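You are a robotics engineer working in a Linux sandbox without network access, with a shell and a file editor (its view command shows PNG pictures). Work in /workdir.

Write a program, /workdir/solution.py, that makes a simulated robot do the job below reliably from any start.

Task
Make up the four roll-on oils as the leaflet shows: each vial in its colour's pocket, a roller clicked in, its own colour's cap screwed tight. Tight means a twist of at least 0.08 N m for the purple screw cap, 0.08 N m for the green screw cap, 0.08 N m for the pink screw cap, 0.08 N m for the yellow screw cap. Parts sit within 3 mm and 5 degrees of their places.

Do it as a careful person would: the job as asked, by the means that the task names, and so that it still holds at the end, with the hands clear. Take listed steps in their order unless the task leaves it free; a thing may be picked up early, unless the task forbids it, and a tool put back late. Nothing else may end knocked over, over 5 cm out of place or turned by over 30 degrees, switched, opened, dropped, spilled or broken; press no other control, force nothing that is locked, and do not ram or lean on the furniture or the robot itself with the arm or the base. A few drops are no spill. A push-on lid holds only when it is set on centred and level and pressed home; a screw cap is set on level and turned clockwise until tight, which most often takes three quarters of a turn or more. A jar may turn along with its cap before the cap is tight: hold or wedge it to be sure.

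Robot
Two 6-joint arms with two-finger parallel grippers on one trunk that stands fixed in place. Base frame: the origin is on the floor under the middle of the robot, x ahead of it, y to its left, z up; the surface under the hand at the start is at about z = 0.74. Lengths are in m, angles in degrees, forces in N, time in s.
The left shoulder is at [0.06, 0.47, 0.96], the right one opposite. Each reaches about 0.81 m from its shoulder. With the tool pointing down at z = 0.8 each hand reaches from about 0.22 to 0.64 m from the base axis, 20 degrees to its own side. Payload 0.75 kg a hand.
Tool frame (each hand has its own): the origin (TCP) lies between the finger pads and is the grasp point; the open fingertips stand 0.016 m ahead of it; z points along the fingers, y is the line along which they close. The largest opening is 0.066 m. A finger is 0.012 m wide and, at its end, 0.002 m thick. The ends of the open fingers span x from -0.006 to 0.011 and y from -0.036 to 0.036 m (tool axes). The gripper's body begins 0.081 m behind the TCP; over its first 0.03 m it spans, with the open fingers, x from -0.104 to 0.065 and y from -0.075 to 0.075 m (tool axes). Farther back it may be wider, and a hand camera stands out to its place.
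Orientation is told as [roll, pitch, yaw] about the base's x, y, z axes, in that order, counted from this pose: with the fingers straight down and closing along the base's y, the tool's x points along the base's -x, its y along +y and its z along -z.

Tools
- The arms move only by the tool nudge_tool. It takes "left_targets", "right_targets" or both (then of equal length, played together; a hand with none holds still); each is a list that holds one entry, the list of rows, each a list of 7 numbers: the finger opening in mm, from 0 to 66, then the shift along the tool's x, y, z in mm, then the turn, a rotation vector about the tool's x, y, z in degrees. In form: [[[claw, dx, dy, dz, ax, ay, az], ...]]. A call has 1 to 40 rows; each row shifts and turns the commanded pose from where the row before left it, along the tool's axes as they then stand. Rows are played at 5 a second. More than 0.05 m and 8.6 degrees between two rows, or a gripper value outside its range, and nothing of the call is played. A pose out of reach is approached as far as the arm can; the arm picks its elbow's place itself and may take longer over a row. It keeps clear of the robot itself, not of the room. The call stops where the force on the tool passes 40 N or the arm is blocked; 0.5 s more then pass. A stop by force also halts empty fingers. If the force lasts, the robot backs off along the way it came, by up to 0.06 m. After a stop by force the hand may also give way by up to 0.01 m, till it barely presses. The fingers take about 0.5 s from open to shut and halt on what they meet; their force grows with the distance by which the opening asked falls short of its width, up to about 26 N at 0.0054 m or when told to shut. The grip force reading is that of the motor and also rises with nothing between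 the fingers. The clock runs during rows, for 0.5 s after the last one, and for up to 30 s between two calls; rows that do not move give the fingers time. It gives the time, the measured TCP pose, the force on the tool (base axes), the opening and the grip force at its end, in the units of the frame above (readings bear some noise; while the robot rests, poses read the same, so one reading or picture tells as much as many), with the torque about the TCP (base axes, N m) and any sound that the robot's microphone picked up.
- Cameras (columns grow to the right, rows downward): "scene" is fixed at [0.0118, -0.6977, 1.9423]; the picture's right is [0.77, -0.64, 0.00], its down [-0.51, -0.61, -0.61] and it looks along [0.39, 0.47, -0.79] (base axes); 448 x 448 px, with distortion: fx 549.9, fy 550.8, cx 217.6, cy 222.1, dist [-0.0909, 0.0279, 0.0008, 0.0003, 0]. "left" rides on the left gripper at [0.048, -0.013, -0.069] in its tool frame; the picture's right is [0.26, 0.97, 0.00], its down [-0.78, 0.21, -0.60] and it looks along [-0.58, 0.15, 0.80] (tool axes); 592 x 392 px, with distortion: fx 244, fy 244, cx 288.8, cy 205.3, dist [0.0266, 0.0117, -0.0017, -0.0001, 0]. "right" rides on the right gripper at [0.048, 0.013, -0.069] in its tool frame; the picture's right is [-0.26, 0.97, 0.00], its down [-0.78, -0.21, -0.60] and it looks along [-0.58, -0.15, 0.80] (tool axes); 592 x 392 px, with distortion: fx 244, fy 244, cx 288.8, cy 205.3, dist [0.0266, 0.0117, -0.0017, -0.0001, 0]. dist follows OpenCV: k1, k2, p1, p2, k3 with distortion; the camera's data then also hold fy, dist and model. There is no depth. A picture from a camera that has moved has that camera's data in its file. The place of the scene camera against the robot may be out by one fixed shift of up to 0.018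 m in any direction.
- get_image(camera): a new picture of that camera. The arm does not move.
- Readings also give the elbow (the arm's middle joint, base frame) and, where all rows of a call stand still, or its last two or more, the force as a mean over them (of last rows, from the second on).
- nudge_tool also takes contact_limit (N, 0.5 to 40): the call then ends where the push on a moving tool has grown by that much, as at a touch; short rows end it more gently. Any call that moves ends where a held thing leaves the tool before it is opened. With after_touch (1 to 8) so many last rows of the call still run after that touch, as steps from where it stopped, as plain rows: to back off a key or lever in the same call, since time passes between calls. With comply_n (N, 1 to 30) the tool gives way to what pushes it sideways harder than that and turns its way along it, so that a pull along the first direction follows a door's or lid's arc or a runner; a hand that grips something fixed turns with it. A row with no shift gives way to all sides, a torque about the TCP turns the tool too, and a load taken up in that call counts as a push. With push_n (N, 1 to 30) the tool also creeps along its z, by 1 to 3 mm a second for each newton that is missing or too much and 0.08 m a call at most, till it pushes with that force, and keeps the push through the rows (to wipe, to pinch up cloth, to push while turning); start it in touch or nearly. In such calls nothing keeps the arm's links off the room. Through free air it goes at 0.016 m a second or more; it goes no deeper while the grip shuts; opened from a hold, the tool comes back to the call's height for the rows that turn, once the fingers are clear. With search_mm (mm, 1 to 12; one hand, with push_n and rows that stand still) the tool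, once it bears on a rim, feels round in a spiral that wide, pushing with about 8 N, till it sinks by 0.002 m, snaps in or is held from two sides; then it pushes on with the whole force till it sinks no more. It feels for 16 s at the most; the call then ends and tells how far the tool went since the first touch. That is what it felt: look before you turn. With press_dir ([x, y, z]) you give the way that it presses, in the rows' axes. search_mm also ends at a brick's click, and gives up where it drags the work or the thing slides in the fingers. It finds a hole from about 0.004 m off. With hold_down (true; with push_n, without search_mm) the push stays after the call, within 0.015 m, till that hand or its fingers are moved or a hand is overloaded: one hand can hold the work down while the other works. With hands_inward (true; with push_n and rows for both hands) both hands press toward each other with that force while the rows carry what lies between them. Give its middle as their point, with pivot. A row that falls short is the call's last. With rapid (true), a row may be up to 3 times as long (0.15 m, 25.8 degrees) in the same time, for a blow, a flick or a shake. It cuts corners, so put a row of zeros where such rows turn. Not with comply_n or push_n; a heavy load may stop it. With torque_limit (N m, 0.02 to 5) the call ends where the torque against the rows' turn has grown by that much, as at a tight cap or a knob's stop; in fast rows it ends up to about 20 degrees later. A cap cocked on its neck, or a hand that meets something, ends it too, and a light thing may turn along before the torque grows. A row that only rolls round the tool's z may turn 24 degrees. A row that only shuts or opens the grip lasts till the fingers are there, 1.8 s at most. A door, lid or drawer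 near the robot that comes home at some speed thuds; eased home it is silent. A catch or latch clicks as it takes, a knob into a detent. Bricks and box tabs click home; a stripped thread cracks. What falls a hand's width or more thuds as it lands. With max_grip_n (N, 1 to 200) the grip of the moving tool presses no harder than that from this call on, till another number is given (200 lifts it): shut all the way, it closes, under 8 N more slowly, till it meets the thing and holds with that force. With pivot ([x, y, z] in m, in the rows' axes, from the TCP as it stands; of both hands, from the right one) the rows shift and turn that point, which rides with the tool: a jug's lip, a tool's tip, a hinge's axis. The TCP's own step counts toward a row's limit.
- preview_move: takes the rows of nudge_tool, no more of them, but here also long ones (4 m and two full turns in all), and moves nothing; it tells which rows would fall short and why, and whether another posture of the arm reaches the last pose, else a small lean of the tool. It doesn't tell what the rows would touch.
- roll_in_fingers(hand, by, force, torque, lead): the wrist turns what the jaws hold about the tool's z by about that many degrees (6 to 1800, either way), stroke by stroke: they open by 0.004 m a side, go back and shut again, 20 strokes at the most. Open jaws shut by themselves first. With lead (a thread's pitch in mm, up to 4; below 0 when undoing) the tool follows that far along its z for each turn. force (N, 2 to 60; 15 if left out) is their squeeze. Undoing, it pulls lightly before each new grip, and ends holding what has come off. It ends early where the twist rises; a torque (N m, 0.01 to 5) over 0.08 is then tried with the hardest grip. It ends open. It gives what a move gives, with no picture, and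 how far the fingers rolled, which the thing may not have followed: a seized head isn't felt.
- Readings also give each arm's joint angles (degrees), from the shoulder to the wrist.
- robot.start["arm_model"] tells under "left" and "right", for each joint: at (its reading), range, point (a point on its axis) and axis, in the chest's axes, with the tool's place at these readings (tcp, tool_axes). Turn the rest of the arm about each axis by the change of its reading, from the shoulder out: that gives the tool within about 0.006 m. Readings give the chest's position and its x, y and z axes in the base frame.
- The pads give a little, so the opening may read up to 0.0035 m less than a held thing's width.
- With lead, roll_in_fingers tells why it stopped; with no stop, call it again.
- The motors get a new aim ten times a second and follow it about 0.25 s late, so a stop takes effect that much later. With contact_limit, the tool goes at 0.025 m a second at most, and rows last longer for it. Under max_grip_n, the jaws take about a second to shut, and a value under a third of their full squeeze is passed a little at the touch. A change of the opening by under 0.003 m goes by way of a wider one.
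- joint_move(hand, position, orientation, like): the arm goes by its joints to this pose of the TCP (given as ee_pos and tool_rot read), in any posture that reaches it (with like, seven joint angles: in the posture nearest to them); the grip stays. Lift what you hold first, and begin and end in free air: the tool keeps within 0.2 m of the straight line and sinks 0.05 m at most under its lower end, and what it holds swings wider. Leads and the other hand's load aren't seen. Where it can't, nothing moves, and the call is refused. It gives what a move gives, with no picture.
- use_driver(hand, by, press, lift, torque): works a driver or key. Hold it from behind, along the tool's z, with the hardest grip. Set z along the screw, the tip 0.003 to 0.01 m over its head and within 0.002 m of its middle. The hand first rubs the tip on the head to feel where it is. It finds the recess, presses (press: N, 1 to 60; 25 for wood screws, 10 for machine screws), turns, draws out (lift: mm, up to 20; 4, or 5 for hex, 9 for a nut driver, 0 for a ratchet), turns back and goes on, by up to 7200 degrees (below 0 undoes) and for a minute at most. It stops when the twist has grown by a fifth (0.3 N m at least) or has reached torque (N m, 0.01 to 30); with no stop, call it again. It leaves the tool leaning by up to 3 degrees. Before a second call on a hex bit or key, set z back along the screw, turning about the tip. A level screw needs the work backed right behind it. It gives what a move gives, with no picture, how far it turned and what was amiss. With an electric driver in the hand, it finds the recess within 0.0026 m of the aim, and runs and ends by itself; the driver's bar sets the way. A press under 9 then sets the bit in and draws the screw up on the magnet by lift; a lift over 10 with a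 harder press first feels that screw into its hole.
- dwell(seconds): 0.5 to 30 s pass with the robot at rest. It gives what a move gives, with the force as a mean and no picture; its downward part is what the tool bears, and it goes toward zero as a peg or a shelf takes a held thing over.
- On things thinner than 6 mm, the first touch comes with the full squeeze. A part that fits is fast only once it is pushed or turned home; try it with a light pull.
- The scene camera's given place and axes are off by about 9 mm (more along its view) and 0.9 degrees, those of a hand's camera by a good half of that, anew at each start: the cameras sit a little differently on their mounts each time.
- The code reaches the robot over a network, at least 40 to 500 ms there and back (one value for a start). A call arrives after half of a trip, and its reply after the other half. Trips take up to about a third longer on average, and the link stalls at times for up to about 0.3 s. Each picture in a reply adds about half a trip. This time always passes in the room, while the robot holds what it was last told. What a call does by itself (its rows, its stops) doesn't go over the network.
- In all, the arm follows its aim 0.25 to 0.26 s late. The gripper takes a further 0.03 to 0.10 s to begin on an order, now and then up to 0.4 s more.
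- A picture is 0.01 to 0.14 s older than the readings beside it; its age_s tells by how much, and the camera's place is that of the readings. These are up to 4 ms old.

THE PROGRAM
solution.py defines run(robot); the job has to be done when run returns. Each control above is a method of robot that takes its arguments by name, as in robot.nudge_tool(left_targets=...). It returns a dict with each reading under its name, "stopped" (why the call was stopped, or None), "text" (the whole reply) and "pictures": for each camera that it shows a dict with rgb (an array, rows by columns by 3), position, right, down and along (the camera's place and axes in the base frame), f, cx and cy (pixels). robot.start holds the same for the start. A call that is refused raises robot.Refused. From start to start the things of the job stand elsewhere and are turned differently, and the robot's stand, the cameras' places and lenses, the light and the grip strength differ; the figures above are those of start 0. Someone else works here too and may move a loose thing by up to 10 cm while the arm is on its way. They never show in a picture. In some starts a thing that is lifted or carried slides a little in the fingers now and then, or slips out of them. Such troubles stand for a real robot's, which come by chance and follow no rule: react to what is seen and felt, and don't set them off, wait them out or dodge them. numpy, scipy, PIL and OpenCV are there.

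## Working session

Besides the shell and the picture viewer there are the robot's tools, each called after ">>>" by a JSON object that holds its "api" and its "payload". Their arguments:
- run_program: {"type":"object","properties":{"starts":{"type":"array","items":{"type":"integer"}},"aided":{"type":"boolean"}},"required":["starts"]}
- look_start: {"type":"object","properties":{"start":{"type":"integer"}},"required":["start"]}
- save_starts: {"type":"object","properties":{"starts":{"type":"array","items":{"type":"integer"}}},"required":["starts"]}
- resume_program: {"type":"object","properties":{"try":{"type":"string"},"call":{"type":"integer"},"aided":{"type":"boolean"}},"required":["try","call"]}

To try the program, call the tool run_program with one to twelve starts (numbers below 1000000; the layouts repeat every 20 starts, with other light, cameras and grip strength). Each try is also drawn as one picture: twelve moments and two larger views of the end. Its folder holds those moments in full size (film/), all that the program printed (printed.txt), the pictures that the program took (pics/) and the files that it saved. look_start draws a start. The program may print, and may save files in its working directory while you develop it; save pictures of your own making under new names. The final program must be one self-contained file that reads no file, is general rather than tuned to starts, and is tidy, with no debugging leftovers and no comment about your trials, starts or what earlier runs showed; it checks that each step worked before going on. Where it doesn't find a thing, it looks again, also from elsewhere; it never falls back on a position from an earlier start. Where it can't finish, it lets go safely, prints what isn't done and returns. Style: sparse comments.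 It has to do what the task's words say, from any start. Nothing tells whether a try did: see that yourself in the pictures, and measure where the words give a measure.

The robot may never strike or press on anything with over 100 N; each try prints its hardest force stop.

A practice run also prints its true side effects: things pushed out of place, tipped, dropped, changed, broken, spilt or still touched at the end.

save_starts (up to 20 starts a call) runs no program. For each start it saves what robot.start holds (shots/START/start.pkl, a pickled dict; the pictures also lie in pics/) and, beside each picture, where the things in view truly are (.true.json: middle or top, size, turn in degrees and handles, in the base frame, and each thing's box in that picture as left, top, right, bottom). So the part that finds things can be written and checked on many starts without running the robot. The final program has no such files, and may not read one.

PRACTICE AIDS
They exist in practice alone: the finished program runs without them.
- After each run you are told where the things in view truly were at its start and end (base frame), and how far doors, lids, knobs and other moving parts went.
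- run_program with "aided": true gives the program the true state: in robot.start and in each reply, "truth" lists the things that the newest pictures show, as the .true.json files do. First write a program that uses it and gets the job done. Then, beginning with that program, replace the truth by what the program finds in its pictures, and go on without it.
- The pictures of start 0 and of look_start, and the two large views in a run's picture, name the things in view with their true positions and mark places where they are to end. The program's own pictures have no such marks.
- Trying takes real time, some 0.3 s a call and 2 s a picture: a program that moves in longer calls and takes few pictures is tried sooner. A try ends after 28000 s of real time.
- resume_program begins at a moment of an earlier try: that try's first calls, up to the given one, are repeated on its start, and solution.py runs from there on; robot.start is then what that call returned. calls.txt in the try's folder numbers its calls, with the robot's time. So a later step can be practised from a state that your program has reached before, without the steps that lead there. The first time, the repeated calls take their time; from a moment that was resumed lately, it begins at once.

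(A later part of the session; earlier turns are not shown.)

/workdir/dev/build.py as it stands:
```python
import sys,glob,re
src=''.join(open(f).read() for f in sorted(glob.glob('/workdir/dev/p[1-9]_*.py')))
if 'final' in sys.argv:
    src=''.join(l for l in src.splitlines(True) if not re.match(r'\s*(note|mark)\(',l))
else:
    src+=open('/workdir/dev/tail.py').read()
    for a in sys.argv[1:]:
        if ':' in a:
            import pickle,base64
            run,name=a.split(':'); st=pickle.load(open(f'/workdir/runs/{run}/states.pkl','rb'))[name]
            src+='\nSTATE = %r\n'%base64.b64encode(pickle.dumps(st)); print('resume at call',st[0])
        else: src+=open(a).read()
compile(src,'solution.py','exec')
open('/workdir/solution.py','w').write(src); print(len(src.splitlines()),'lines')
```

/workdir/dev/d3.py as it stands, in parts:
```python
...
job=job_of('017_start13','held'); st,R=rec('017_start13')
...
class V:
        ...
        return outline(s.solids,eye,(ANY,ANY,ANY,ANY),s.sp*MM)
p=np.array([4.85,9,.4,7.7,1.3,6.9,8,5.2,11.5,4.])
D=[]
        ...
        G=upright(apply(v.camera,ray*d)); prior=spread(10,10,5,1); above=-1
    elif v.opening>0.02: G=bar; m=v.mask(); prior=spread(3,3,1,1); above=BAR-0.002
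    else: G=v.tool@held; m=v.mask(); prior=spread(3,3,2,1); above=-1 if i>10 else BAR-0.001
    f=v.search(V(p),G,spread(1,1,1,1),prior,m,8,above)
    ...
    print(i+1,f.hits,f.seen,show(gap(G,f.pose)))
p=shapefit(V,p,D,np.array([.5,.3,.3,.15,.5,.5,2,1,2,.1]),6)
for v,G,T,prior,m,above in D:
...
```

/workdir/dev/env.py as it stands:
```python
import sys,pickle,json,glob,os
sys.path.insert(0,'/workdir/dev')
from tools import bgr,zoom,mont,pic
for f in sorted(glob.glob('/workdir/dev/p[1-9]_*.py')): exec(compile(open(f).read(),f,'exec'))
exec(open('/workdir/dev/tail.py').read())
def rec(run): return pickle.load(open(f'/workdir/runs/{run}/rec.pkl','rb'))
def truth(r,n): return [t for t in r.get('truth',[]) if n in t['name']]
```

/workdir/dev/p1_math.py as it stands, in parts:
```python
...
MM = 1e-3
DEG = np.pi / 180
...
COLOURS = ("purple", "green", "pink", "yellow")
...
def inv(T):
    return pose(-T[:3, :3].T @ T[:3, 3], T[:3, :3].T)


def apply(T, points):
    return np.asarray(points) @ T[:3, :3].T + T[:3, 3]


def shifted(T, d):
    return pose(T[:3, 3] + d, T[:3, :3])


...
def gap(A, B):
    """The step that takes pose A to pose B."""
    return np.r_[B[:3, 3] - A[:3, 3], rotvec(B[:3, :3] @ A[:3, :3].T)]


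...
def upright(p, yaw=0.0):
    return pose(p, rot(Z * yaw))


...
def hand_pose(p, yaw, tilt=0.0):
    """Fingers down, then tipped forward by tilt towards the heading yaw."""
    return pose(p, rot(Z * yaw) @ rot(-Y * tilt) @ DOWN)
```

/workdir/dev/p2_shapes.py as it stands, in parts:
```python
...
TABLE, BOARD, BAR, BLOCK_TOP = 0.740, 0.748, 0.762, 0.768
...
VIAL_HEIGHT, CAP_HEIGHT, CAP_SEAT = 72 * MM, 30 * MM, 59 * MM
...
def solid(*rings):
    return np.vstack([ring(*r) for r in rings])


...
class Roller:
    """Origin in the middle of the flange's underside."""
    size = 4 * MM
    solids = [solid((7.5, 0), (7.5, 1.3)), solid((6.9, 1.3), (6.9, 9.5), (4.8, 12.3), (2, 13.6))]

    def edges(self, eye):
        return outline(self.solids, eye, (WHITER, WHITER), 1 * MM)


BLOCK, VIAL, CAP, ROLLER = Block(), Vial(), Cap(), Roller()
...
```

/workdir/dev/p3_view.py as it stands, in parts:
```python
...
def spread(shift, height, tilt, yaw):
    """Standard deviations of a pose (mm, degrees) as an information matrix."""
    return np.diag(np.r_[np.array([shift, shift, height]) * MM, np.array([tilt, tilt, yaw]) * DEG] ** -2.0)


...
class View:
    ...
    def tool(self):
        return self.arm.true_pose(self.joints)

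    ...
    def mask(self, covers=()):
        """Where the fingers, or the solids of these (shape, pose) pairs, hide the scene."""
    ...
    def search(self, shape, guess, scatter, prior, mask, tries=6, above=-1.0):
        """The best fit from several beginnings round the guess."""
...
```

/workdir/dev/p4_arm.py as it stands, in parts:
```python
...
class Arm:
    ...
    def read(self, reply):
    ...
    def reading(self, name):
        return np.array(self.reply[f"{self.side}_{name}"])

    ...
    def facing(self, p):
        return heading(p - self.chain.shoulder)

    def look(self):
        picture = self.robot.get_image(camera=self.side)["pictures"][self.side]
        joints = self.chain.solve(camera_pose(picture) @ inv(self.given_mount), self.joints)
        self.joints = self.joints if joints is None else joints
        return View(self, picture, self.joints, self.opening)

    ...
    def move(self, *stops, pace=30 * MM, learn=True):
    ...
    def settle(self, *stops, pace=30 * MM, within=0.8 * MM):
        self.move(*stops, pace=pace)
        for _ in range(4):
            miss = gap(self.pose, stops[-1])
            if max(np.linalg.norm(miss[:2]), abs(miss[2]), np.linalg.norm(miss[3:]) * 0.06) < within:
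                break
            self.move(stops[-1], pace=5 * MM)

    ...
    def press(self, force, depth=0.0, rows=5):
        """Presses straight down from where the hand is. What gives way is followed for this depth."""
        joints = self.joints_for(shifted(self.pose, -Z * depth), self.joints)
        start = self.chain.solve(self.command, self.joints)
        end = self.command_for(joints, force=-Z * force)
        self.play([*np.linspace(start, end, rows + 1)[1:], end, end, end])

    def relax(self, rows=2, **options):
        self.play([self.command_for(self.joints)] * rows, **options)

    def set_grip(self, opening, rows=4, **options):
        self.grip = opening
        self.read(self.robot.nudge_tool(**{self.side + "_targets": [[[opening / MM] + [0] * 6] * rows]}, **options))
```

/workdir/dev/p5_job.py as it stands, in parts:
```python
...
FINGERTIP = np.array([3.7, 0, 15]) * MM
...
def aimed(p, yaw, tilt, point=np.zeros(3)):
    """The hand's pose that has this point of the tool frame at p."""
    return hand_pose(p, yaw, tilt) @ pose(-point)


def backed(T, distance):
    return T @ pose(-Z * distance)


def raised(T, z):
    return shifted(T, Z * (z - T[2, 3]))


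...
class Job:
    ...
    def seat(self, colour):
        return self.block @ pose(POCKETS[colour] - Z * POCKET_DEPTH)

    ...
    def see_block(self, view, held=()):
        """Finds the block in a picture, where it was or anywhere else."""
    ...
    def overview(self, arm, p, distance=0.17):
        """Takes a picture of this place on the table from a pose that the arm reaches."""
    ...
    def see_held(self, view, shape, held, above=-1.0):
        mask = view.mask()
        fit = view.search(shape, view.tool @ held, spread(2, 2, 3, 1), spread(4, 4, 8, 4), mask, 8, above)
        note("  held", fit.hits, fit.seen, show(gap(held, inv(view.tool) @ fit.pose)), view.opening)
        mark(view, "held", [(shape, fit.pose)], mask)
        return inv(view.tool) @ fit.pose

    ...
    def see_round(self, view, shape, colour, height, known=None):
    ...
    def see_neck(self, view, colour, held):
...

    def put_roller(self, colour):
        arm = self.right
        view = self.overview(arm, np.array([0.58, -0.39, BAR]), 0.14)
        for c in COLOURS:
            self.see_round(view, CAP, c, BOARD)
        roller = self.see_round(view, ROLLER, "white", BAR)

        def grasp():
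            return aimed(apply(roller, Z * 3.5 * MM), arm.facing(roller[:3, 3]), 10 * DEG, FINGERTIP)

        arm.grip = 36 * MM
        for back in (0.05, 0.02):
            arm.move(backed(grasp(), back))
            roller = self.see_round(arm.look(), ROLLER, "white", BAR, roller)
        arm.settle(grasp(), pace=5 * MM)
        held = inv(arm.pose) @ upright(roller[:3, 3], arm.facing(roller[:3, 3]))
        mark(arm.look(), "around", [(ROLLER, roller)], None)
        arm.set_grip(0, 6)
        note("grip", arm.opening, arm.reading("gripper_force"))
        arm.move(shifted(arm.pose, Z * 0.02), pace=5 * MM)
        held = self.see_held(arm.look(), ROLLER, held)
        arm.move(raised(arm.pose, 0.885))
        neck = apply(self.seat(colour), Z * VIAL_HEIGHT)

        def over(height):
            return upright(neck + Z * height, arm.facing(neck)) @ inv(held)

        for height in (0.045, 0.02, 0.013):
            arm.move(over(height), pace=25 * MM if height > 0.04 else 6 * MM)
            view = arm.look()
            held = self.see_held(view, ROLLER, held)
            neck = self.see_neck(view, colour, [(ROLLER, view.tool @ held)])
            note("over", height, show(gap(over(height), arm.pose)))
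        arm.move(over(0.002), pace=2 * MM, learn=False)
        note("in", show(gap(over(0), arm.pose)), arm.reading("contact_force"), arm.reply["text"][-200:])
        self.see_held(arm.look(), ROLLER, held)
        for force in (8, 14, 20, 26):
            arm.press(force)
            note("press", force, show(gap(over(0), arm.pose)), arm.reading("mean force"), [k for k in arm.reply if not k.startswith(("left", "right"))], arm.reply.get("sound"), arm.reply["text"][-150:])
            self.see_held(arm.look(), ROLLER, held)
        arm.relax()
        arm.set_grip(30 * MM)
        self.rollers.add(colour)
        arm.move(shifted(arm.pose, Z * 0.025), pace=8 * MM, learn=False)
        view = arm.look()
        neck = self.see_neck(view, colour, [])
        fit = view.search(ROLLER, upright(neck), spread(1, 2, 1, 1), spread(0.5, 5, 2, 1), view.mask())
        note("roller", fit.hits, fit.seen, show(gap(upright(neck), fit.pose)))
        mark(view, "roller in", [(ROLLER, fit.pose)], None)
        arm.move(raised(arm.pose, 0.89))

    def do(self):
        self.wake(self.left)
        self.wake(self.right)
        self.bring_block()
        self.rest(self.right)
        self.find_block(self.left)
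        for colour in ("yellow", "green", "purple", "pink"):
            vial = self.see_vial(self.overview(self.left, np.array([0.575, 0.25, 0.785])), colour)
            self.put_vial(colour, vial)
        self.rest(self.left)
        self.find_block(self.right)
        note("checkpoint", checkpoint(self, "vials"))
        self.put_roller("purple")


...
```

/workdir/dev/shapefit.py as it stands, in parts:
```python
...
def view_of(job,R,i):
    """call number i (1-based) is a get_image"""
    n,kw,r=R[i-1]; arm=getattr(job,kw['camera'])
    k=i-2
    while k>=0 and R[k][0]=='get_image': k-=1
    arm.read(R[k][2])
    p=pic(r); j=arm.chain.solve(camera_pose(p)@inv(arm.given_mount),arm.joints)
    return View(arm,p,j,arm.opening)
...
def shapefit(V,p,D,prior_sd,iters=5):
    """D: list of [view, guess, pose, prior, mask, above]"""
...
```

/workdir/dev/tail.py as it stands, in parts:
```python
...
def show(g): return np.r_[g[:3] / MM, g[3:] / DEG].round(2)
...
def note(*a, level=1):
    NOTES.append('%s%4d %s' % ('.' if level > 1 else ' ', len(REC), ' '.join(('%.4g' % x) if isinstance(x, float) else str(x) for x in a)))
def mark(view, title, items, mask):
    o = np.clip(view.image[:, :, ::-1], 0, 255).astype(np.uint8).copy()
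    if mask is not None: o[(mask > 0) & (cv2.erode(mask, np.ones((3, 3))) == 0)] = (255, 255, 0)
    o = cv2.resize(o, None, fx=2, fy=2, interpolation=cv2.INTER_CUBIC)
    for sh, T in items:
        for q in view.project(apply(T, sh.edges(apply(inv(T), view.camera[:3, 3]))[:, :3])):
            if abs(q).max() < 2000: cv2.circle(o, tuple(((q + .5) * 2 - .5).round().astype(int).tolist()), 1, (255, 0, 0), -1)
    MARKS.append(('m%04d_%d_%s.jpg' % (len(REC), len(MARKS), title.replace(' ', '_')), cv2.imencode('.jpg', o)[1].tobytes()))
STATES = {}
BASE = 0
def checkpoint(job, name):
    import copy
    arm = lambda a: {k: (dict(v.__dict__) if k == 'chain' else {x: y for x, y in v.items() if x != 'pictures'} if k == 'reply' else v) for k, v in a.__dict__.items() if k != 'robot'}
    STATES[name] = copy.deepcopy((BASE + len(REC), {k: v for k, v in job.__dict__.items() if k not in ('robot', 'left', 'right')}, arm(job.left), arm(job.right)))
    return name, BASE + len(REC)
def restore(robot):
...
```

View /workdir/my/a.png

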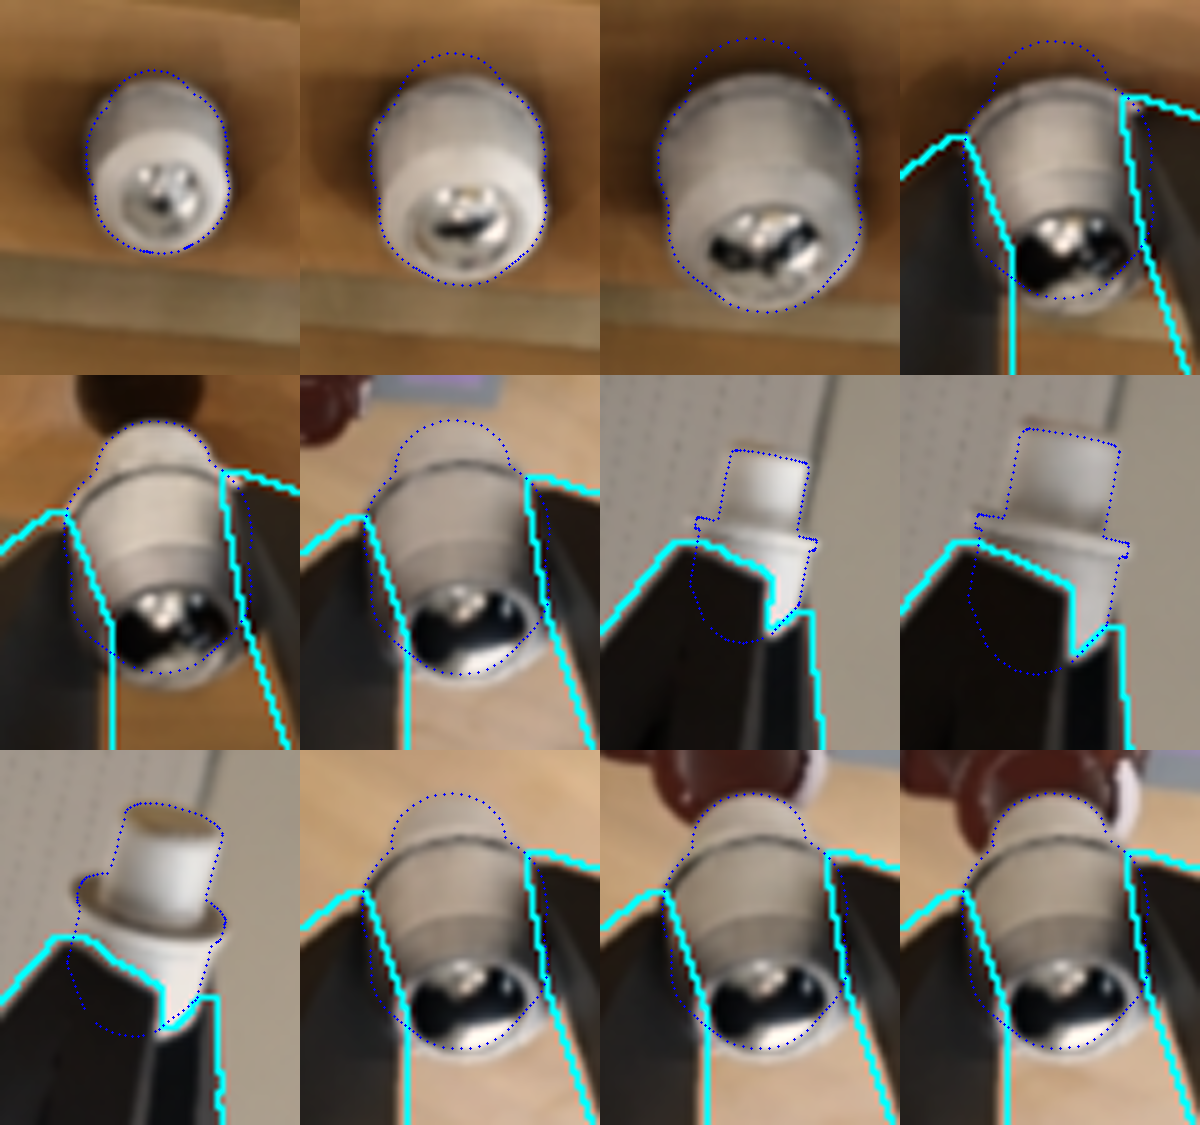

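```bash
cd /workdir/dev && python3 - <<'E'
s=open('d3.py').read()
s=s.replace("elif v.opening>0.02: G=bar; m=v.mask(); prior=spread(3,3,1,1); above=BAR-0.002","elif v.opening>0.02: G=shifted(bar,-Z*.0007); m=v.mask(); prior=spread(3,.3,.5,1); above=BAR-0.002")
s=s.replace("else: G=v.tool@held;","elif 1: continue\n    else: G=v.tool@held;")
s=s.replace("p=np.array([4.85,9,.4,7.7,1.3,6.9,8,5.2,11.5,4.])","p=np.array([5,9,.4,7.7,1.3,7,8,5.2,11.5,4.3])")
s=s.replace("p=shapefit(V,p,D,np.array([.5,.3,.3,.15,.5,.5,2,1,2,.1]),6)","""v=view_of(job,R,52); G=shifted(job.seat('purple'),Z*VIAL_HEIGHT); job.see_block(v); G=shifted(job.seat('purple'),Z*VIAL_HEIGHT)
f=v.search(V(p),G,spread(1,1,1,1),spread(2,.4,.5,1),v.mask(),8,G[2,3]-.001); D.append([v,G,f.pose,spread(2,.4,.5,1),v.mask(),G[2,3]-.001])
p=shapefit(V,p,D,np.array([.5,.3,.3,.5,.5,.5,2,.5,.5,.1]),6)""")
open('d3.py','w').write(s)
E
python3 d3.py
```

```text
[(2, 'right'), (4, 'right'), (6, 'right'), (8, 'right'), (10, 'right'), (12, 'right'), (15, 'right'), (18, 'left'), (22, 'left'), (26, 'left'), (30, 'right'), (32, 'right'), (34, 'right'), (36, 'right'), (38, 'right'), (40, 'right'), (42, 'right'), (44, 'right'), (46, 'right'), (48, 'right'), (52, 'right')]
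4 69 74 [ 1.5  -0.04  0.09  0.03  0.08 -0.  ]
6 51 74 [ 1.23  0.07  0.28  0.04  0.17 -0.02]
8 66 77 [ 1.13  0.18  0.18 -0.07  0.02 -0.05]
18 87 91 [ 3.27 -7.92  0.38 -2.56  0.03 -0.  ]
22 89 93 [ 2.28 -3.54 -0.29 -1.74  0.59  0.  ]
26 76 91 [ 2.68 -4.02  1.73 -1.91 -1.43  0.14]
[ 4.91  9.03  0.38  7.65  1.31  7.    8.57  5.41 11.44  4.3 ]
[ 4.88  9.02  0.4   7.61  1.31  6.98  9.16  5.64 11.37  4.3 ]
[ 4.85  9.01  0.39  7.59  1.3   6.97  9.58  5.79 11.34  4.3 ]
[ 4.84  9.01  0.39  7.59  1.3   6.96  9.8   5.81 11.3   4.3 ]
[ 4.83  9.01  0.41  7.59  1.3   6.95  9.9   5.43 11.63  4.3 ]
[ 4.83  9.01  0.41  7.59  1.27  6.96  9.87  5.31 11.7   4.3 ]
72 72 [ 0.22 -1.15 -0.09  0.   -0.05  0.04]
71 74 [ 0.37 -0.76  0.02  0.12  0.01 -0.01]
77 81 [ 0.51 -0.6  -0.09  0.02 -0.02 -0.03]
83 89 [ 2.29 -6.19  0.29 -1.01  0.52 -0.01]
88 90 [ 1.54 -2.23 -0.27 -2.79 -0.3  -0.  ]
71 81 [ 1.73 -2.44  1.14 -0.98 -1.16 -0.01]
61 72 [ 0.12 -0.24  0.24 -0.07  0.11  0.02]
```

View /workdir/my/a.png

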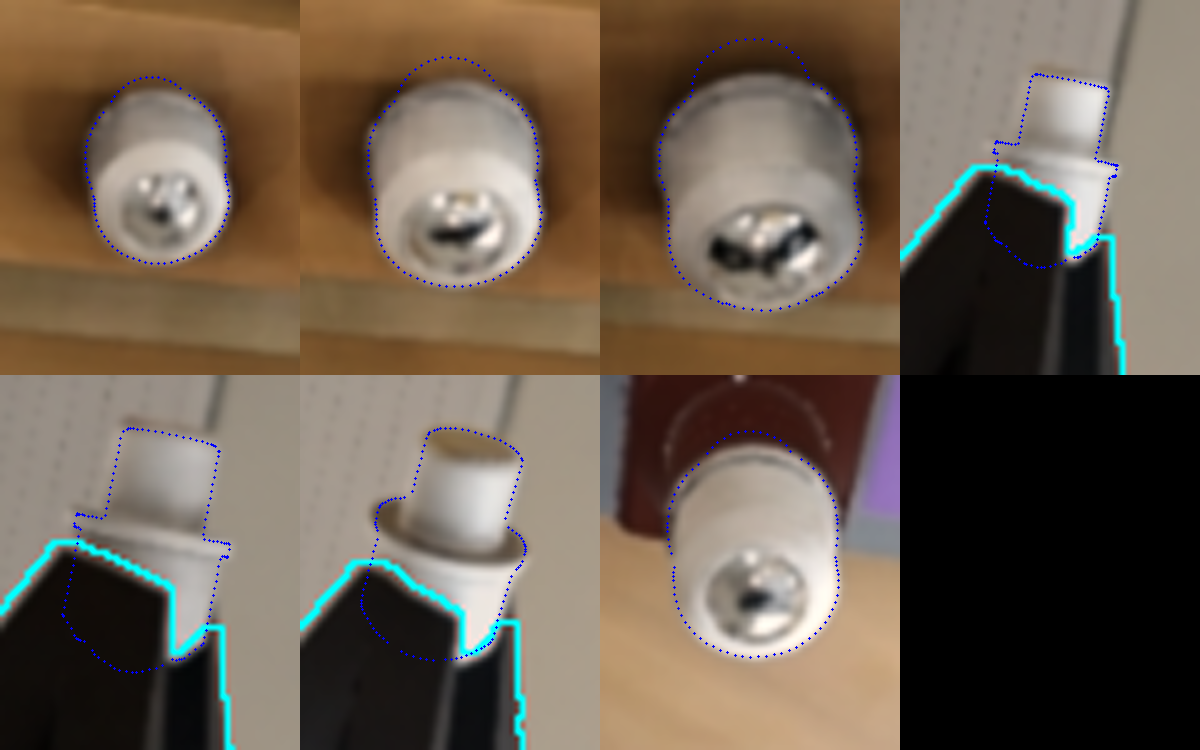

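```bash
cd /workdir && python3 - <<'E'
s=open('dev/p2_shapes.py').read()
s=s.replace("solids = [solid((7.5, 0), (7.5, 1.3)), solid((6.9, 1.3), (6.9, 9.5), (4.8, 12.3), (2, 13.6))]","solids = [solid((7.6, 0), (7.6, 1.3)), solid((7, 1.3), (7, 9.9), (5.3, 11.7), (3.2, 13), (1.2, 13.9))]")
open('dev/p2_shapes.py','w').write(s)
s=open('dev/p5_job.py').read()
a=s.index("    def put_roller"); b=s.index("    def do(self)")
s=s[:a]+'''    def put_roller(self, colour):
        arm = self.right
        view = self.overview(arm, np.array([0.58, -0.39, BAR]), 0.14)
        roller = self.see_round(view, ROLLER, "white", BAR)

        def grasp():
            return aimed(apply(roller, Z * 3.5 * MM), arm.facing(roller[:3, 3]), 10 * DEG, FINGERTIP)

        arm.grip = 36 * MM
        for back in (0.05, 0.02):
            arm.move(backed(grasp(), back))
            roller = self.see_round(arm.look(), ROLLER, "white", BAR, roller)
        arm.settle(grasp(), pace=5 * MM)
        roller = self.see_round(arm.look(), ROLLER, "white", BAR, roller)
        held = inv(arm.pose) @ upright(roller[:3, 3], arm.facing(roller[:3, 3]))
        held[1, 3] = 0
        arm.set_grip(0, 6)
        note("grip", arm.opening, arm.reading("gripper_force"), held[:3, 3] / MM)
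        arm.look()
        arm.move(shifted(arm.pose, Z * 0.02), pace=5 * MM)
        arm.look()
        arm.move(raised(arm.pose, 0.885))
        neck = apply(self.seat(colour), Z * VIAL_HEIGHT)

        def over(height):
            return upright(neck + Z * height, arm.facing(neck)) @ inv(held)

        for height in (0.045, 0.02, 0.013):
            arm.move(over(height), pace=25 * MM if height > 0.04 else 6 * MM)
            view = arm.look()
            neck = self.see_neck(view, colour, [(ROLLER, view.tool @ held)])
            note("over", height, show(gap(over(height), arm.pose)), truths(arm))
        arm.move(over(0.002), pace=2 * MM, learn=False)
        note("in", show(gap(over(0), arm.pose)), arm.reading("contact_force"), arm.reply.get("heard"), truths(arm))
        for force in (8, 14):
            arm.press(force)
            note("press", force, show(gap(over(0), arm.pose)), arm.reading("mean force"), arm.reply.get("heard"), truths(arm))
        arm.relax()
        arm.set_grip(30 * MM)
        self.rollers.add(colour)
        arm.move(shifted(arm.pose, Z * 0.025), pace=8 * MM, learn=False)
        view = arm.look()
        neck = self.see_neck(view, colour, [])
        fit = view.search(ROLLER, upright(neck), spread(1, 2, 1, 1), spread(0.5, 5, 2, 1), view.mask())
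        note("roller", fit.hits, fit.seen, show(gap(upright(neck), fit.pose)))
        mark(view, "roller in", [(ROLLER, fit.pose)], None)
        arm.move(raised(arm.pose, 0.89))

'''+s[b:]
s=s.replace('''        self.put_roller("purple")
''','''        for colour in COLOURS:
            self.put_roller(colour)
        note("checkpoint", checkpoint(self, "rollers"))
''')
open('dev/p5_job.py','w').write(s)
s=open('dev/tail.py').read()
s=s.replace("STATES = {}","""def truths(arm, near=0.045):
    p = apply(arm.pose, Z * 0.02)
    return ' '.join('%s%s/%d/%d' % (t['name'][:8], [int(round(c * 1000)) for c in t['centre']], t['yaw'], t['tilt']) for t in arm.reply.get('truth', []) if np.linalg.norm((t['centre'] - p)[:2]) < near * 0.5 and 'board' not in t['name'] and 'block' not in t['name'])
STATES = {}""")
open('dev/tail.py','w').write(s)
E
cat > dev/x5.py <<'E'

def experiment(robot):
    self = restore(robot)
    for colour in COLOURS:
        self.put_roller(colour)
    note("checkpoint", checkpoint(self, "rollers"))
E
python3 dev/build.py dev/x5.py 015_start13:vials
```

```text
resume at call 138
1123 lines
```

>>> {"api": "resume_program", "payload": {"try": "015_start13", "call": 138, "aided": true}}

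```text
start 13: the program ran to its end; ended at 459 s after 114 calls; force stops 0; side effects: none; picture: runs/018_start13/film.png
truly, at the start (base frame, m): slate filling block middle [0.562, -0.074, 0.754], turned -84.0 degrees; lavender oil vial middle [0.607, 0.193, 0.784], turned -99.0 degrees; mint oil vial middle [0.542, 0.294, 0.784], turned -99.0 degrees; rose oil vial middle [0.621, 0.282, 0.784], turned -99.0 degrees; lemon oil vial middle [0.528, 0.205, 0.784], turned -99.0 degrees; roller ball middle [0.606, -0.323, 0.764], turned -97.0 degrees; purple screw cap middle [0.514, -0.413, 0.763], turned -97.0 degrees; roller ball middle [0.599, -0.372, 0.764], turned -97.0 degrees; green screw cap middle [0.527, -0.31, 0.763], turned -97.0 degrees; roller ball middle [0.593, -0.422, 0.764], turned -97.0 degrees; pink screw cap middle [0.507, -0.464, 0.763], turned -97.0 degrees; roller ball middle [0.587, -0.471, 0.764], turned -97.0 degrees; yellow screw cap middle [0.52, -0.361, 0.763], turned -97.0 degrees; roller board middle [0.547, -0.391, 0.751], turned -97.0 degrees
truly, at the end (base frame, m): slate filling block middle [0.359, -0.066, 0.754], turned -155.0 degrees; lavender oil vial middle [0.436, -0.038, 0.788], turned -155.0 degrees; mint oil vial middle [0.387, -0.062, 0.788], turned -154.0 degrees; rose oil vial middle [0.338, -0.085, 0.788], turned -155.0 degrees; lemon oil vial middle [0.289, -0.107, 0.788], turned -155.0 degrees; roller ball middle [0.436, -0.038, 0.827], turned -63.0 degrees; purple screw cap middle [0.514, -0.413, 0.763], turned -97.0 degrees; roller ball middle [0.387, -0.062, 0.827], turned -55.0 degrees; green screw cap middle [0.527, -0.31, 0.763], turned -97.0 degrees; roller ball middle [0.338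, -0.085, 0.827], turned -48.0 degrees; pink screw cap middle [0.508, -0.464, 0.763], turned -97.0 degrees; roller ball middle [0.289, -0.107, 0.827], turned -42.0 degrees; yellow screw cap middle [0.521, -0.361, 0.763], turned -97.0 degrees; oil bottle board middle [0.564, 0.245, 0.744], turned -99.0 degrees; roller board middle [0.547, -0.391, 0.751], turned -97.0 degrees
```

```bash
cd /workdir && grep -v '^\.' runs/018_start13/notes.txt | grep -v 'round\|calibrate' | cut -c1-220
```

```text
   10 grip 0.0125 24.9 [ 4.15  0.   17.61]
   16   block 0 56 62 [-0.38  1.35  0.7  -0.12  0.16 -0.09]
   16   neck 66 94 [ 0.17  0.27 -0.26  0.14  0.06  0.65]
   16 over 0.045 [-1.48 -1.66  0.6   0.19 -0.13 -0.1 ] lavender[435, -38, 788]/-155/0 roller b[435, -39, 871]/-63/0
   18   block 0 56 56 [-0.25  0.08 -0.53  0.25 -0.2  -0.04]
   18   neck 66 91 [ 0.36  0.27 -0.11 -0.05  0.03 -0.07]
   18 over 0.02 [ 0.23 -0.3  -0.33 -0.2   0.12 -0.03] lavender[435, -38, 788]/-155/0 roller b[436, -38, 846]/-63/0
   20   block 0 55 55 [-0.08 -0.06 -0.34  0.1  -0.12 -0.07]
   20   neck 66 89 [ 0.35  0.37 -0.1  -0.07  0.12  0.29]
   20 over 0.013 [ 0.28  0.52  0.49 -0.12 -0.08  0.13] lavender[435, -38, 788]/-155/0 roller b[436, -37, 840]/-63/0
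   21 in [-0.18  0.21  1.13  0.01 -0.02 -0.18] [ 0.9  0.3 -1.6] snap lavender[436, -37, 788]/-155/0 roller b[436, -37, 827]/-64/0
   22 press 8 [-0.09  0.22  0.73  0.08 -0.08 -0.07] [-0.62 -0.16  9.75] None lavender[436, -37, 788]/-155/0 roller b[436, -37, 827]/-63/0
   23 press 14 [-0.18  0.33  0.64  0.01 -0.15  0.02] [-0.13 -0.36 12.63] None lavender[436, -37, 788]/-155/0 roller b[436, -37, 826]/-63/0
   27   block 0 54 54 [-0.37  0.17 -0.16  0.14  0.04 -0.03]
   27   neck 65 97 [ 0.69  0.97  0.09 -0.15  0.37  0.45]
   27 roller 50 60 [-0.65 -0.3  -0.27 -0.35  0.28 -0.01]
   37 grip 0.0121 25.0 [ 4.1   0.   17.96]
   43   block 0 77 81 [ 0.68 -1.16  0.25 -0.53  0.35  0.13]
   43   neck 49 95 [ 0.33  0.56 -0.17  0.13  0.3   1.7 ]
   43 over 0.045 [-3.85 -0.49  1.    0.47 -0.13  0.12] mint oil[387, -61, 788]/-155/0 roller b[384, -61, 871]/-55/0
   45   block 0 70 70 [ 0.08  0.05  0.28 -0.02 -0.22 -0.02]
   45   neck 59 91 [ 0.44  0.17 -0.02  0.03  0.17 -0.38]
   45 over 0.02 [ 0.84 -0.41  0.04 -0.01  0.06  0.05] mint oil[387, -61, 788]/-155/0 roller b[388, -62, 846]/-55/1
   47   block 0 69 69 [-0.33 -0.11 -0.11  0.14 -0.15 -0.04]
   47   neck 61 87 [ 0.38  0.53 -0.11  0.26  0.2   0.4 ]
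   47 over 0.013 [ 1.26  0.84 -0.36  0.02  0.17 -0.02] mint oil[387, -61, 788]/-155/0 roller b[388, -61, 838]/-55/1
   48 in [ 1.16  0.42  2.52 -0.1  -0.11  0.11] [ 0.6 -0.3 -0.3] None mint oil[387, -61, 788]/-155/1 roller b[388, -60, 828]/-55/1
   49 press 8 [ 0.84  0.12  2.01 -0.03 -0.03  0.13] [0.49 1.04 3.41] None mint oil[387, -61, 788]/-155/0 roller b[388, -61, 827]/-55/1
   50 press 14 [ 0.54 -0.27  0.92 -0.17 -0.04  0.02] [ 1.19  0.64 14.08] snap mint oil[387, -61, 788]/-154/0 roller b[387, -61, 826]/-55/1
   54   block 0 89 89 [ 0.18  0.19 -0.34  0.12 -0.19 -0.05]
   54   neck 47 94 [ 0.63  0.33 -0.12 -0.04  0.28  1.49]
   54 roller 59 59 [-0.56 -0.9  -0.06  0.21  0.15  0.01]
   68 grip 0.0129 24.9 [ 5.28  0.   19.16]
   74   block 0 88 91 [ 0.49 -1.13  0.23  0.19 -0.04 -0.02]
   74   neck 73 94 [ 0.53  0.29 -0.04  0.09  0.09 -0.19]
   74 over 0.045 [-1.57  0.84  0.43 -0.28 -0.    0.26] rose oil[338, -85, 788]/-155/0 roller b[337, -84, 871]/-48/0
   76   block 0 94 94 [-0.22  0.01  0.03 -0.02  0.06  0.04]
   76   neck 68 90 [ 0.41  0.4  -0.02  0.21  0.26  0.16]
   76 over 0.02 [-0.12  0.98 -0.39  0.01 -0.2   0.14] rose oil[338, -85, 788]/-155/0 roller b[338, -84, 845]/-48/0
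   78   block 0 96 96 [ 0.09 -0.15 -0.02 -0.    0.04 -0.01]
   78   neck 66 86 [0.46 0.43 0.   0.16 0.23 0.16]
   78 over 0.013 [-1.3  -0.66 -0.46 -0.13 -0.04 -0.1 ] rose oil[338, -85, 788]/-155/0 roller b[337, -85, 838]/-48/0
   79 in [-0.7  -0.58  2.31 -0.15 -0.14  0.04] [-0.8 -1.8  1.1] None rose oil[338, -85, 788]/-155/0 roller b[338, -85, 828]/-48/0
   80 press 8 [-0.99 -0.98  2.11 -0.23 -0.08  0.04] [0.31 0.07 2.91] None rose oil[338, -85, 788]/-155/0 roller b[338, -85, 827]/-48/0
   81 press 14 [-1.21 -1.57  0.91 -0.23 -0.08  0.05] [ 1.46  1.44 10.41] snap rose oil[338, -85, 788]/-155/1 roller b[337, -85, 827]/-48/1
   85   block 0 116 116 [ 0.27  0.15 -0.25  0.02 -0.2  -0.09]
   85   neck 71 94 [0.17 0.25 0.02 0.2  0.27 0.4 ]
   85 roller 59 61 [-0.68 -0.48  0.15  0.18  0.31 -0.04]
   96 grip 0.0125 25.0 [ 3.89  0.   17.73]
  102   block 0 82 83 [ 0.49 -1.12  0.06 -0.05  0.2   0.09]
  102   neck 71 91 [-0.18  0.4  -0.15  0.2   0.17  0.37]
  102 over 0.045 [-2.65  0.58  0.41 -0.12 -0.11  0.32] lemon oi[289, -108, 788]/-154/0 roller b[287, -107, 869]/-42/0
  104   block 0 79 79 [-0.14  0.19 -0.2  -0.13  0.03  0.05]
  104   neck 67 92 [-0.13  0.5  -0.1   0.29  0.11  0.27]
  104 over 0.02 [ 0.03  1.42 -0.16  0.13 -0.14  0.14] lemon oi[289, -108, 788]/-154/0 roller b[289, -106, 844]/-42/0
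  106   block 0 80 80 [-0.04  0.13  0.   -0.09 -0.09  0.02]
  106   neck 71 88 [-0.04  0.44 -0.07  0.29  0.05  0.24]
  106 over 0.013 [-0.3   0.65  0.    0.16  0.01 -0.2 ] lemon oi[289, -108, 788]/-154/0 roller b[289, -107, 837]/-42/0
  107 in [ 0.69  0.37  2.96  0.15 -0.   -0.23] [-0.5 -1.1  3.2] snap lemon oi[290, -107, 788]/-155/1 roller b[290, -106, 827]/-42/1
  108 press 8 [ 0.69  0.38  2.97  0.09 -0.08 -0.24] [-0.71 -1.7   4.64] None lemon oi[290, -107, 788]/-155/1 roller b[290, -106, 827]/-42/1
  109 press 14 [ 0.6   0.07  2.76  0.01 -0.02 -0.24] [-0.89 -1.31 12.43] None lemon oi[290, -107, 788]/-155/1 roller b[290, -106, 827]/-42/1
  113   block 0 127 128 [ 0.17 -0.18 -0.06 -0.16 -0.22 -0.07]
  113   neck 65 95 [0.37 0.65 0.04 0.18 0.32 0.21]
  113 roller 61 61 [-0.48 -0.49 -0.23  0.43  0.53  0.02]
  114 checkpoint ('rollers', 252)
```

```bash
cd /workdir && tail -2 runs/018_start13/calls.txt; cat > dev/x6.py <<'E'

def extra(arm):
    return [l for l in arm.reply['text'].split('\n') if not l.startswith(('left', 'right_', 'chest', 'time'))]
def fetch_cap(self, colour):
    arm = self.right
    view = self.overview(arm, np.array([0.54, -0.39, BAR]), 0.14)
    cap = self.see_round(view, CAP, colour, BOARD)
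    def grasp():
        return hand_pose(apply(cap, Z * 25 * MM), arm.facing(cap[:3, 3]))
    arm.grip = 46 * MM
    for back in (0.06, 0.03):
        arm.move(backed(grasp(), back))
        cap = self.see_round(arm.look(), CAP, colour, BOARD, cap)
    arm.settle(grasp(), pace=5 * MM, within=0.6 * MM)
    cap = self.see_round(arm.look(), CAP, colour, BOARD, cap)
    held = inv(arm.pose) @ upright(cap[:3, 3], arm.facing(cap[:3, 3]))
    note(held[:3, 3] / MM)
    held[1, 3] = 0
    arm.set_grip(0, 6)
    note("grip", arm.opening, arm.reading("gripper_force"), held[:3, 3] / MM, truths(arm))
    arm.look()
    arm.move(shifted(arm.pose, Z * 0.02), pace=5 * MM)
    self.see_held(arm.look(), CAP, held)
    arm.move(raised(arm.pose, 0.895))
    neck = apply(self.seat(colour), Z * VIAL_HEIGHT)
    def over(height):
        return upright(neck + Z * height, arm.facing(neck)) @ inv(held)
    for height in (0.05, 0.03, 0.017):
        arm.move(over(height), pace=25 * MM if height > 0.04 else 6 * MM)
        view = arm.look()
        self.see_held(view, CAP, held)
        neck = self.see_neck(view, colour, [(CAP, view.tool @ held)])
        note("over", height, show(gap(over(height), arm.pose)), truths(arm))
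    for h in (0.005, -0.003, -0.008, -0.012):
        arm.move(over(h), pace=3 * MM, learn=False)
        note("in", h, show(gap(over(0), arm.pose)), arm.reading("contact_force"), arm.reply.get("heard"), truths(arm))
    arm.look()
    return over
def experiment(robot):
    self = restore(robot)
    arm = self.right
    over = fetch_cap(self, 'purple')
    note("checkpoint", checkpoint(self, "capon"))
    for k in range(3):
        arm.read(robot.roll_in_fingers(hand='right', by=180, lead=2, torque=0.1))
        note('roll', show(gap(over(0), arm.pose)), arm.reading("contact_force"), arm.reading('torque'), arm.opening, arm.reading('joint angles'), truths(arm), extra(arm), [k for k in arm.reply if not k.startswith(('left', 'right_'))])
        arm.look()
E
python3 dev/build.py dev/x6.py 018_start13:rollers
```

```text
251 457.0 s get_image
252 458.8 s nudge_tool
resume at call 252
1164 lines
```

>>> {"api": "resume_program", "payload": {"try": "018_start13", "call": 252, "aided": true}}

```text
start 13: the program ran to its end; ended at 574 s after 33 calls; force stops 0; side effects: none; picture: runs/019_start13/film.png
truly, at the start (base frame, m): slate filling block middle [0.562, -0.074, 0.754], turned -84.0 degrees; lavender oil vial middle [0.607, 0.193, 0.784], turned -99.0 degrees; mint oil vial middle [0.542, 0.294, 0.784], turned -99.0 degrees; rose oil vial middle [0.621, 0.282, 0.784], turned -99.0 degrees; lemon oil vial middle [0.528, 0.205, 0.784], turned -99.0 degrees; roller ball middle [0.606, -0.323, 0.764], turned -97.0 degrees; purple screw cap middle [0.514, -0.413, 0.763], turned -97.0 degrees; roller ball middle [0.599, -0.372, 0.764], turned -97.0 degrees; green screw cap middle [0.527, -0.31, 0.763], turned -97.0 degrees; roller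 ball middle [0.593, -0.422, 0.764], turned -97.0 degrees; pink screw cap middle [0.507, -0.464, 0.763], turned -97.0 degrees; roller ball middle [0.587, -0.471, 0.764], turned -97.0 degrees; yellow screw cap middle [0.52, -0.361, 0.763], turned -97.0 degrees; roller board middle [0.547, -0.391, 0.751], turned -97.0 degrees
truly, at the end (base frame, m): slate filling block middle [0.359, -0.066, 0.754], turned -155.0 degrees; lavender oil vial middle [0.436, -0.038, 0.788], turned -155.0 degrees; mint oil vial middle [0.387, -0.061, 0.788], turned -155.0 degrees; rose oil vial middle [0.338, -0.085, 0.788], turned -155.0 degrees; lemon oil vial middle [0.29, -0.107, 0.788], turned -155.0 degrees; purple screw cap middle [0.436, -0.038, 0.83], turned 128.0 degrees; roller ball middle [0.387, -0.061, 0.827], turned -56.0 degrees; green screw cap middle [0.528, -0.31, 0.763], turned -97.0 degrees; roller ball middle [0.338, -0.085, 0.827], turned -47.0 degrees; pink screw cap middle [0.509, -0.465, 0.763], turned -97.0 degrees; roller ball middle [0.213, -0.202, 0.748], turned -74.0 degrees; yellow screw cap middle [0.522, -0.362, 0.763], turned -97.0 degrees; oil bottle board middle [0.564, 0.245, 0.744], turned -99.0 degrees; roll-on set leaflet middle [0.776, -0.131, 0.873], turned -86.0 degrees; roller board middle [0.548, -0.391, 0.751], turned -97.0 degrees
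```

```bash
cd /workdir && grep -v '^\.' runs/019_start13/notes.txt | cut -c1-900
```

```text
    2    round purple [ 518. -418.  766.] 86 87 [-0.6  -0.18 -1.08  0.5  -0.54 -0.02]
    2    calibrate right miss [ 0.47 -0.42  1.27] sd [1.16 0.61 0.47] [2.   1.1  1.33] offsets [ 0.    0.21 -0.06 -1.92 -0.33 -1.13]
    4    round purple [ 516.61 -419.14  748.  ] 85 87 [ 0.62 -0.33 -1.52  0.28 -0.05  0.05]
    4    calibrate right miss [ 1.52 -0.31  0.09] sd [1.29 0.75 0.56] [1.64 1.06 1.22] offsets [ 0.    0.09  0.01 -2.07 -0.26 -0.93]
    6    round purple [ 516.75 -420.17  748.  ] 85 87 [ 0.15  0.3  -0.58 -0.19 -0.27  0.25]
    6    calibrate right miss [0.5  0.31 0.59] sd [1.11 0.6  0.54] [1.55 1.04 1.18] offsets [ 0.    0.05  0.05 -1.98 -0.17 -1.18]
   11    round purple [ 516.35 -419.64  748.  ] 83 88 [ 0.12 -0.14 -0.32 -0.18 -0.06  0.01]
   11    calibrate right miss [0.29 0.22 0.14] sd [1.01 0.51 0.52] [1.52 1.03 1.17] offsets [ 0.    0.03  0.07 -1.93 -0.16 -1.3 ]
   11 [-0.01  0.05 25.11]
   12 grip 0.0214 24.8 [-0.01  0.   25.11] purple s[516, -413, 763]/-97/0
   15   held 42 48 [-0.43 -0.2   2.41 -1.78  6.6   0.67] 0.0214
   18   held 43 43 [-0.26 -0.09  2.17 -0.22 -0.02  1.03] 0.0213
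   18   block 0 76 80 [-2.09  1.28  0.82  0.12  0.24  0.42]
   18    calibrate right miss [-1.11 -0.12 -0.48] sd [2.12 0.85 0.84] [1.12 0.94 0.77] offsets [ 0.    0.09  0.06 -2.17 -0.31 -1.05]
   18   neck 59 87 [ 0.54  0.93 -0.   -0.13  0.4   1.05]
   18 over 0.05 [-0.97 -3.61 -1.05 -0.07 -0.3  -0.33] lavender[436, -38, 788]/-155/0 roller b[436, -38, 827]/-63/0 purple s[436, -41, 886]/-56/0
   20   held 43 44 [-0.22 -0.08  2.06 -0.19 -0.09  1.22] 0.0213
   20   block 0 72 73 [ 0.02  0.04  0.38  0.22 -0.06  0.07]
   20    calibrate right miss [-0.23 -0.56  0.03] sd [0.94 0.63 0.58] [0.98 0.9  0.7 ] offsets [ 0.    0.13  0.06 -2.28 -0.22 -0.95]
   20   neck 69 90 [ 0.61  0.92 -0.01 -0.17  0.31  0.23]
   20 over 0.03 [-2.06 -0.4  -1.47 -0.39  0.21  0.12] lavender[436, -38, 788]/-155/0 roller b[436, -38, 827]/-63/0 purple s[435, -38, 865]/-55/1
   22   held 44 48 [-0.52 -0.18  4.23 -1.72  6.02  1.67] 0.0213
   22   block 0 61 63 [-0.31  0.02 -0.13  0.04  0.01 -0.04]
   22    calibrate right miss [ 0.36 -0.29  0.08] sd [0.73 0.52 0.46] [1.28 1.1  0.83] offsets [ 0.    0.12  0.06 -2.32 -0.18 -0.93]
   22   neck 67 87 [ 0.63  0.98  0.06 -0.25  0.29  0.4 ]
   22 over 0.017 [-0.47  0.13 -0.27 -0.06  0.01  0.04] lavender[436, -38, 788]/-155/0 roller b[436, -38, 827]/-63/0 purple s[436, -37, 854]/-55/0
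   23 in 0.005 [ 0.   -1.19  6.89 -0.01 -0.16 -0.01] [-2.8 -3.1 -0.4] None lavender[436, -38, 788]/-155/0 roller b[436, -38, 827]/-63/0 purple s[437, -38, 844]/-55/0
   24 in -0.003 [-0.53 -0.7  -2.72 -0.01 -0.01  0.04] [-1.7 -2.   1.2] None lavender[436, -38, 788]/-155/0 roller b[436, -38, 827]/-64/0 purple s[436, -38, 834]/-55/0
   25 in -0.008 [ 0.76  0.72 -2.51  0.37 -0.5  -0.23] [3.3 3.4 8.2] None lavender[436, -37, 788]/-155/2 roller b[437, -36, 827]/-63/2 purple s[437, -36, 834]/-55/2
   26 in -0.012 [ 0.86  0.92 -2.4   0.44 -0.57 -0.23] [-1.  -1.1  4.7] None lavender[436, -37, 788]/-155/2 roller b[437, -36, 827]/-63/2 purple s[438, -36, 834]/-55/2
   27 checkpoint ('capon', 279)
   28 roll [ 2.66  0.18  3.64  0.69 -0.26  0.13] [-1.3 -2.  -1.3] [ 0.03 -0.06 -0.01] 0.0538 [47.7 52.6  0.  45.2  2.6 81.5  0.5] lavender[435, -38, 788]/-155/0 roller b[435, -38, 827]/-64/0 purple s[435, -38, 833]/126/0 ['fingers rolled: 180.0', 'strokes: 3'] ['stopped', 'text', 'time', 'chest position', 'chest axes', 'fingers rolled', 'strokes', 'truth', 'pictures']
   30 roll [ 0.9  -1.5  -1.95  0.99 -0.52  0.32] [2.7 2.1 0. ] [-0.01  0.08 -0.02] 0.0546 [47.7 51.8  0.  47.9  2.7 79.2  0.3] lavender[436, -38, 788]/-155/0 roller b[436, -38, 827]/-64/0 purple s[436, -38, 831]/-52/0 ['fingers rolled: 180.0', 'strokes: 3'] ['stopped', 'text', 'time', 'chest position', 'chest axes', 'fingers rolled', 'strokes', 'truth', 'pictures']
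   32 roll [  0.01  -2.08  -3.99   0.71  -0.57 -27.79] [-2.3 -2.3 -0.5] [ 0.01 -0.06  0.02] 0.0546 [47.9 51.7  0.  48.4  2.2 79.  28.7] lavender[436, -38, 788]/-155/0 roller b[436, -38, 827]/-63/0 purple s[436, -38, 830]/128/0 ['fingers rolled: 180.0', 'strokes: 3'] ['stopped', 'text', 'time', 'chest position', 'chest axes', 'fingers rolled', 'strokes', 'truth', 'pictures']
```

```bash
cd /workdir && cat > dev/d1.py <<'E'
from env import *
st,R=rec('019_start13')
print([(t['name'],t['centre'],t['tilt']) for t in st['truth'] if 'roller b' in t['name']])
last=None
for i,(n,kw,r) in enumerate(R):
    s=[(t['centre'],t['tilt']) for t in r.get('truth',[]) if 'roller ba' in t['name'] and t['centre'][0]<0.3]
    if s!=last: print(i+1,n,s)
    last=s
    if 'heard' in r: print(i+1,r['heard'])
print(R[31][2]['text'])
E
cd dev && python3 d1.py
```

```text
[('roller ball', [0.436, -0.038, 0.827], 0), ('roller ball', [0.387, -0.061, 0.827], 0), ('roller ball', [0.338, -0.085, 0.827], 0), ('roller ball', [0.213, -0.202, 0.748], 95), ('roller board', [0.548, -0.391, 0.751], 0)]
1 nudge_tool [([0.213, -0.202, 0.748], 95)]
time: 573.5
left_ee_pos: [0.3801, 0.334, 0.9506]
left_tool_rot: [0.9, -0.3, -24.4]
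left_contact_force: [0.0, 0.1, 0.5]
left_mean force: [0.04, -0.07, 0.23]
left_torque: [0.01, -0.04, 0.0]
left_opening: 0.034
left_gripper_force: 0.1
left_joint angles: [23.5, 1.4, 0.0, 109.7, -1.0, 68.6, -0.5]
left_elbow: [0.1192, 0.4438, 1.257]
right_ee_pos: [0.4375, -0.0415, 0.8468]
right_tool_rot: [2.3, 0.2, 18.8]
right_contact_force: [-2.3, -2.3, -0.5]
right_mean force: [-2.38, -3.11, -0.11]
right_torque: [0.01, -0.06, 0.02]
right_opening: 0.0546
right_gripper_force: 0.1
right_joint angles: [47.9, 51.7, 0.0, 48.4, 2.2, 79.0, 28.7]
right_elbow: [0.244, -0.2666, 1.0983]
chest position: [0.0, 0.0002, 0.9598]
chest axes: [[1.0, 0.0, 0.0], [0.0, 1.0, 0.0], [0.0, 0.0, 1.0]]
fingers rolled: 180.0
strokes: 3
```

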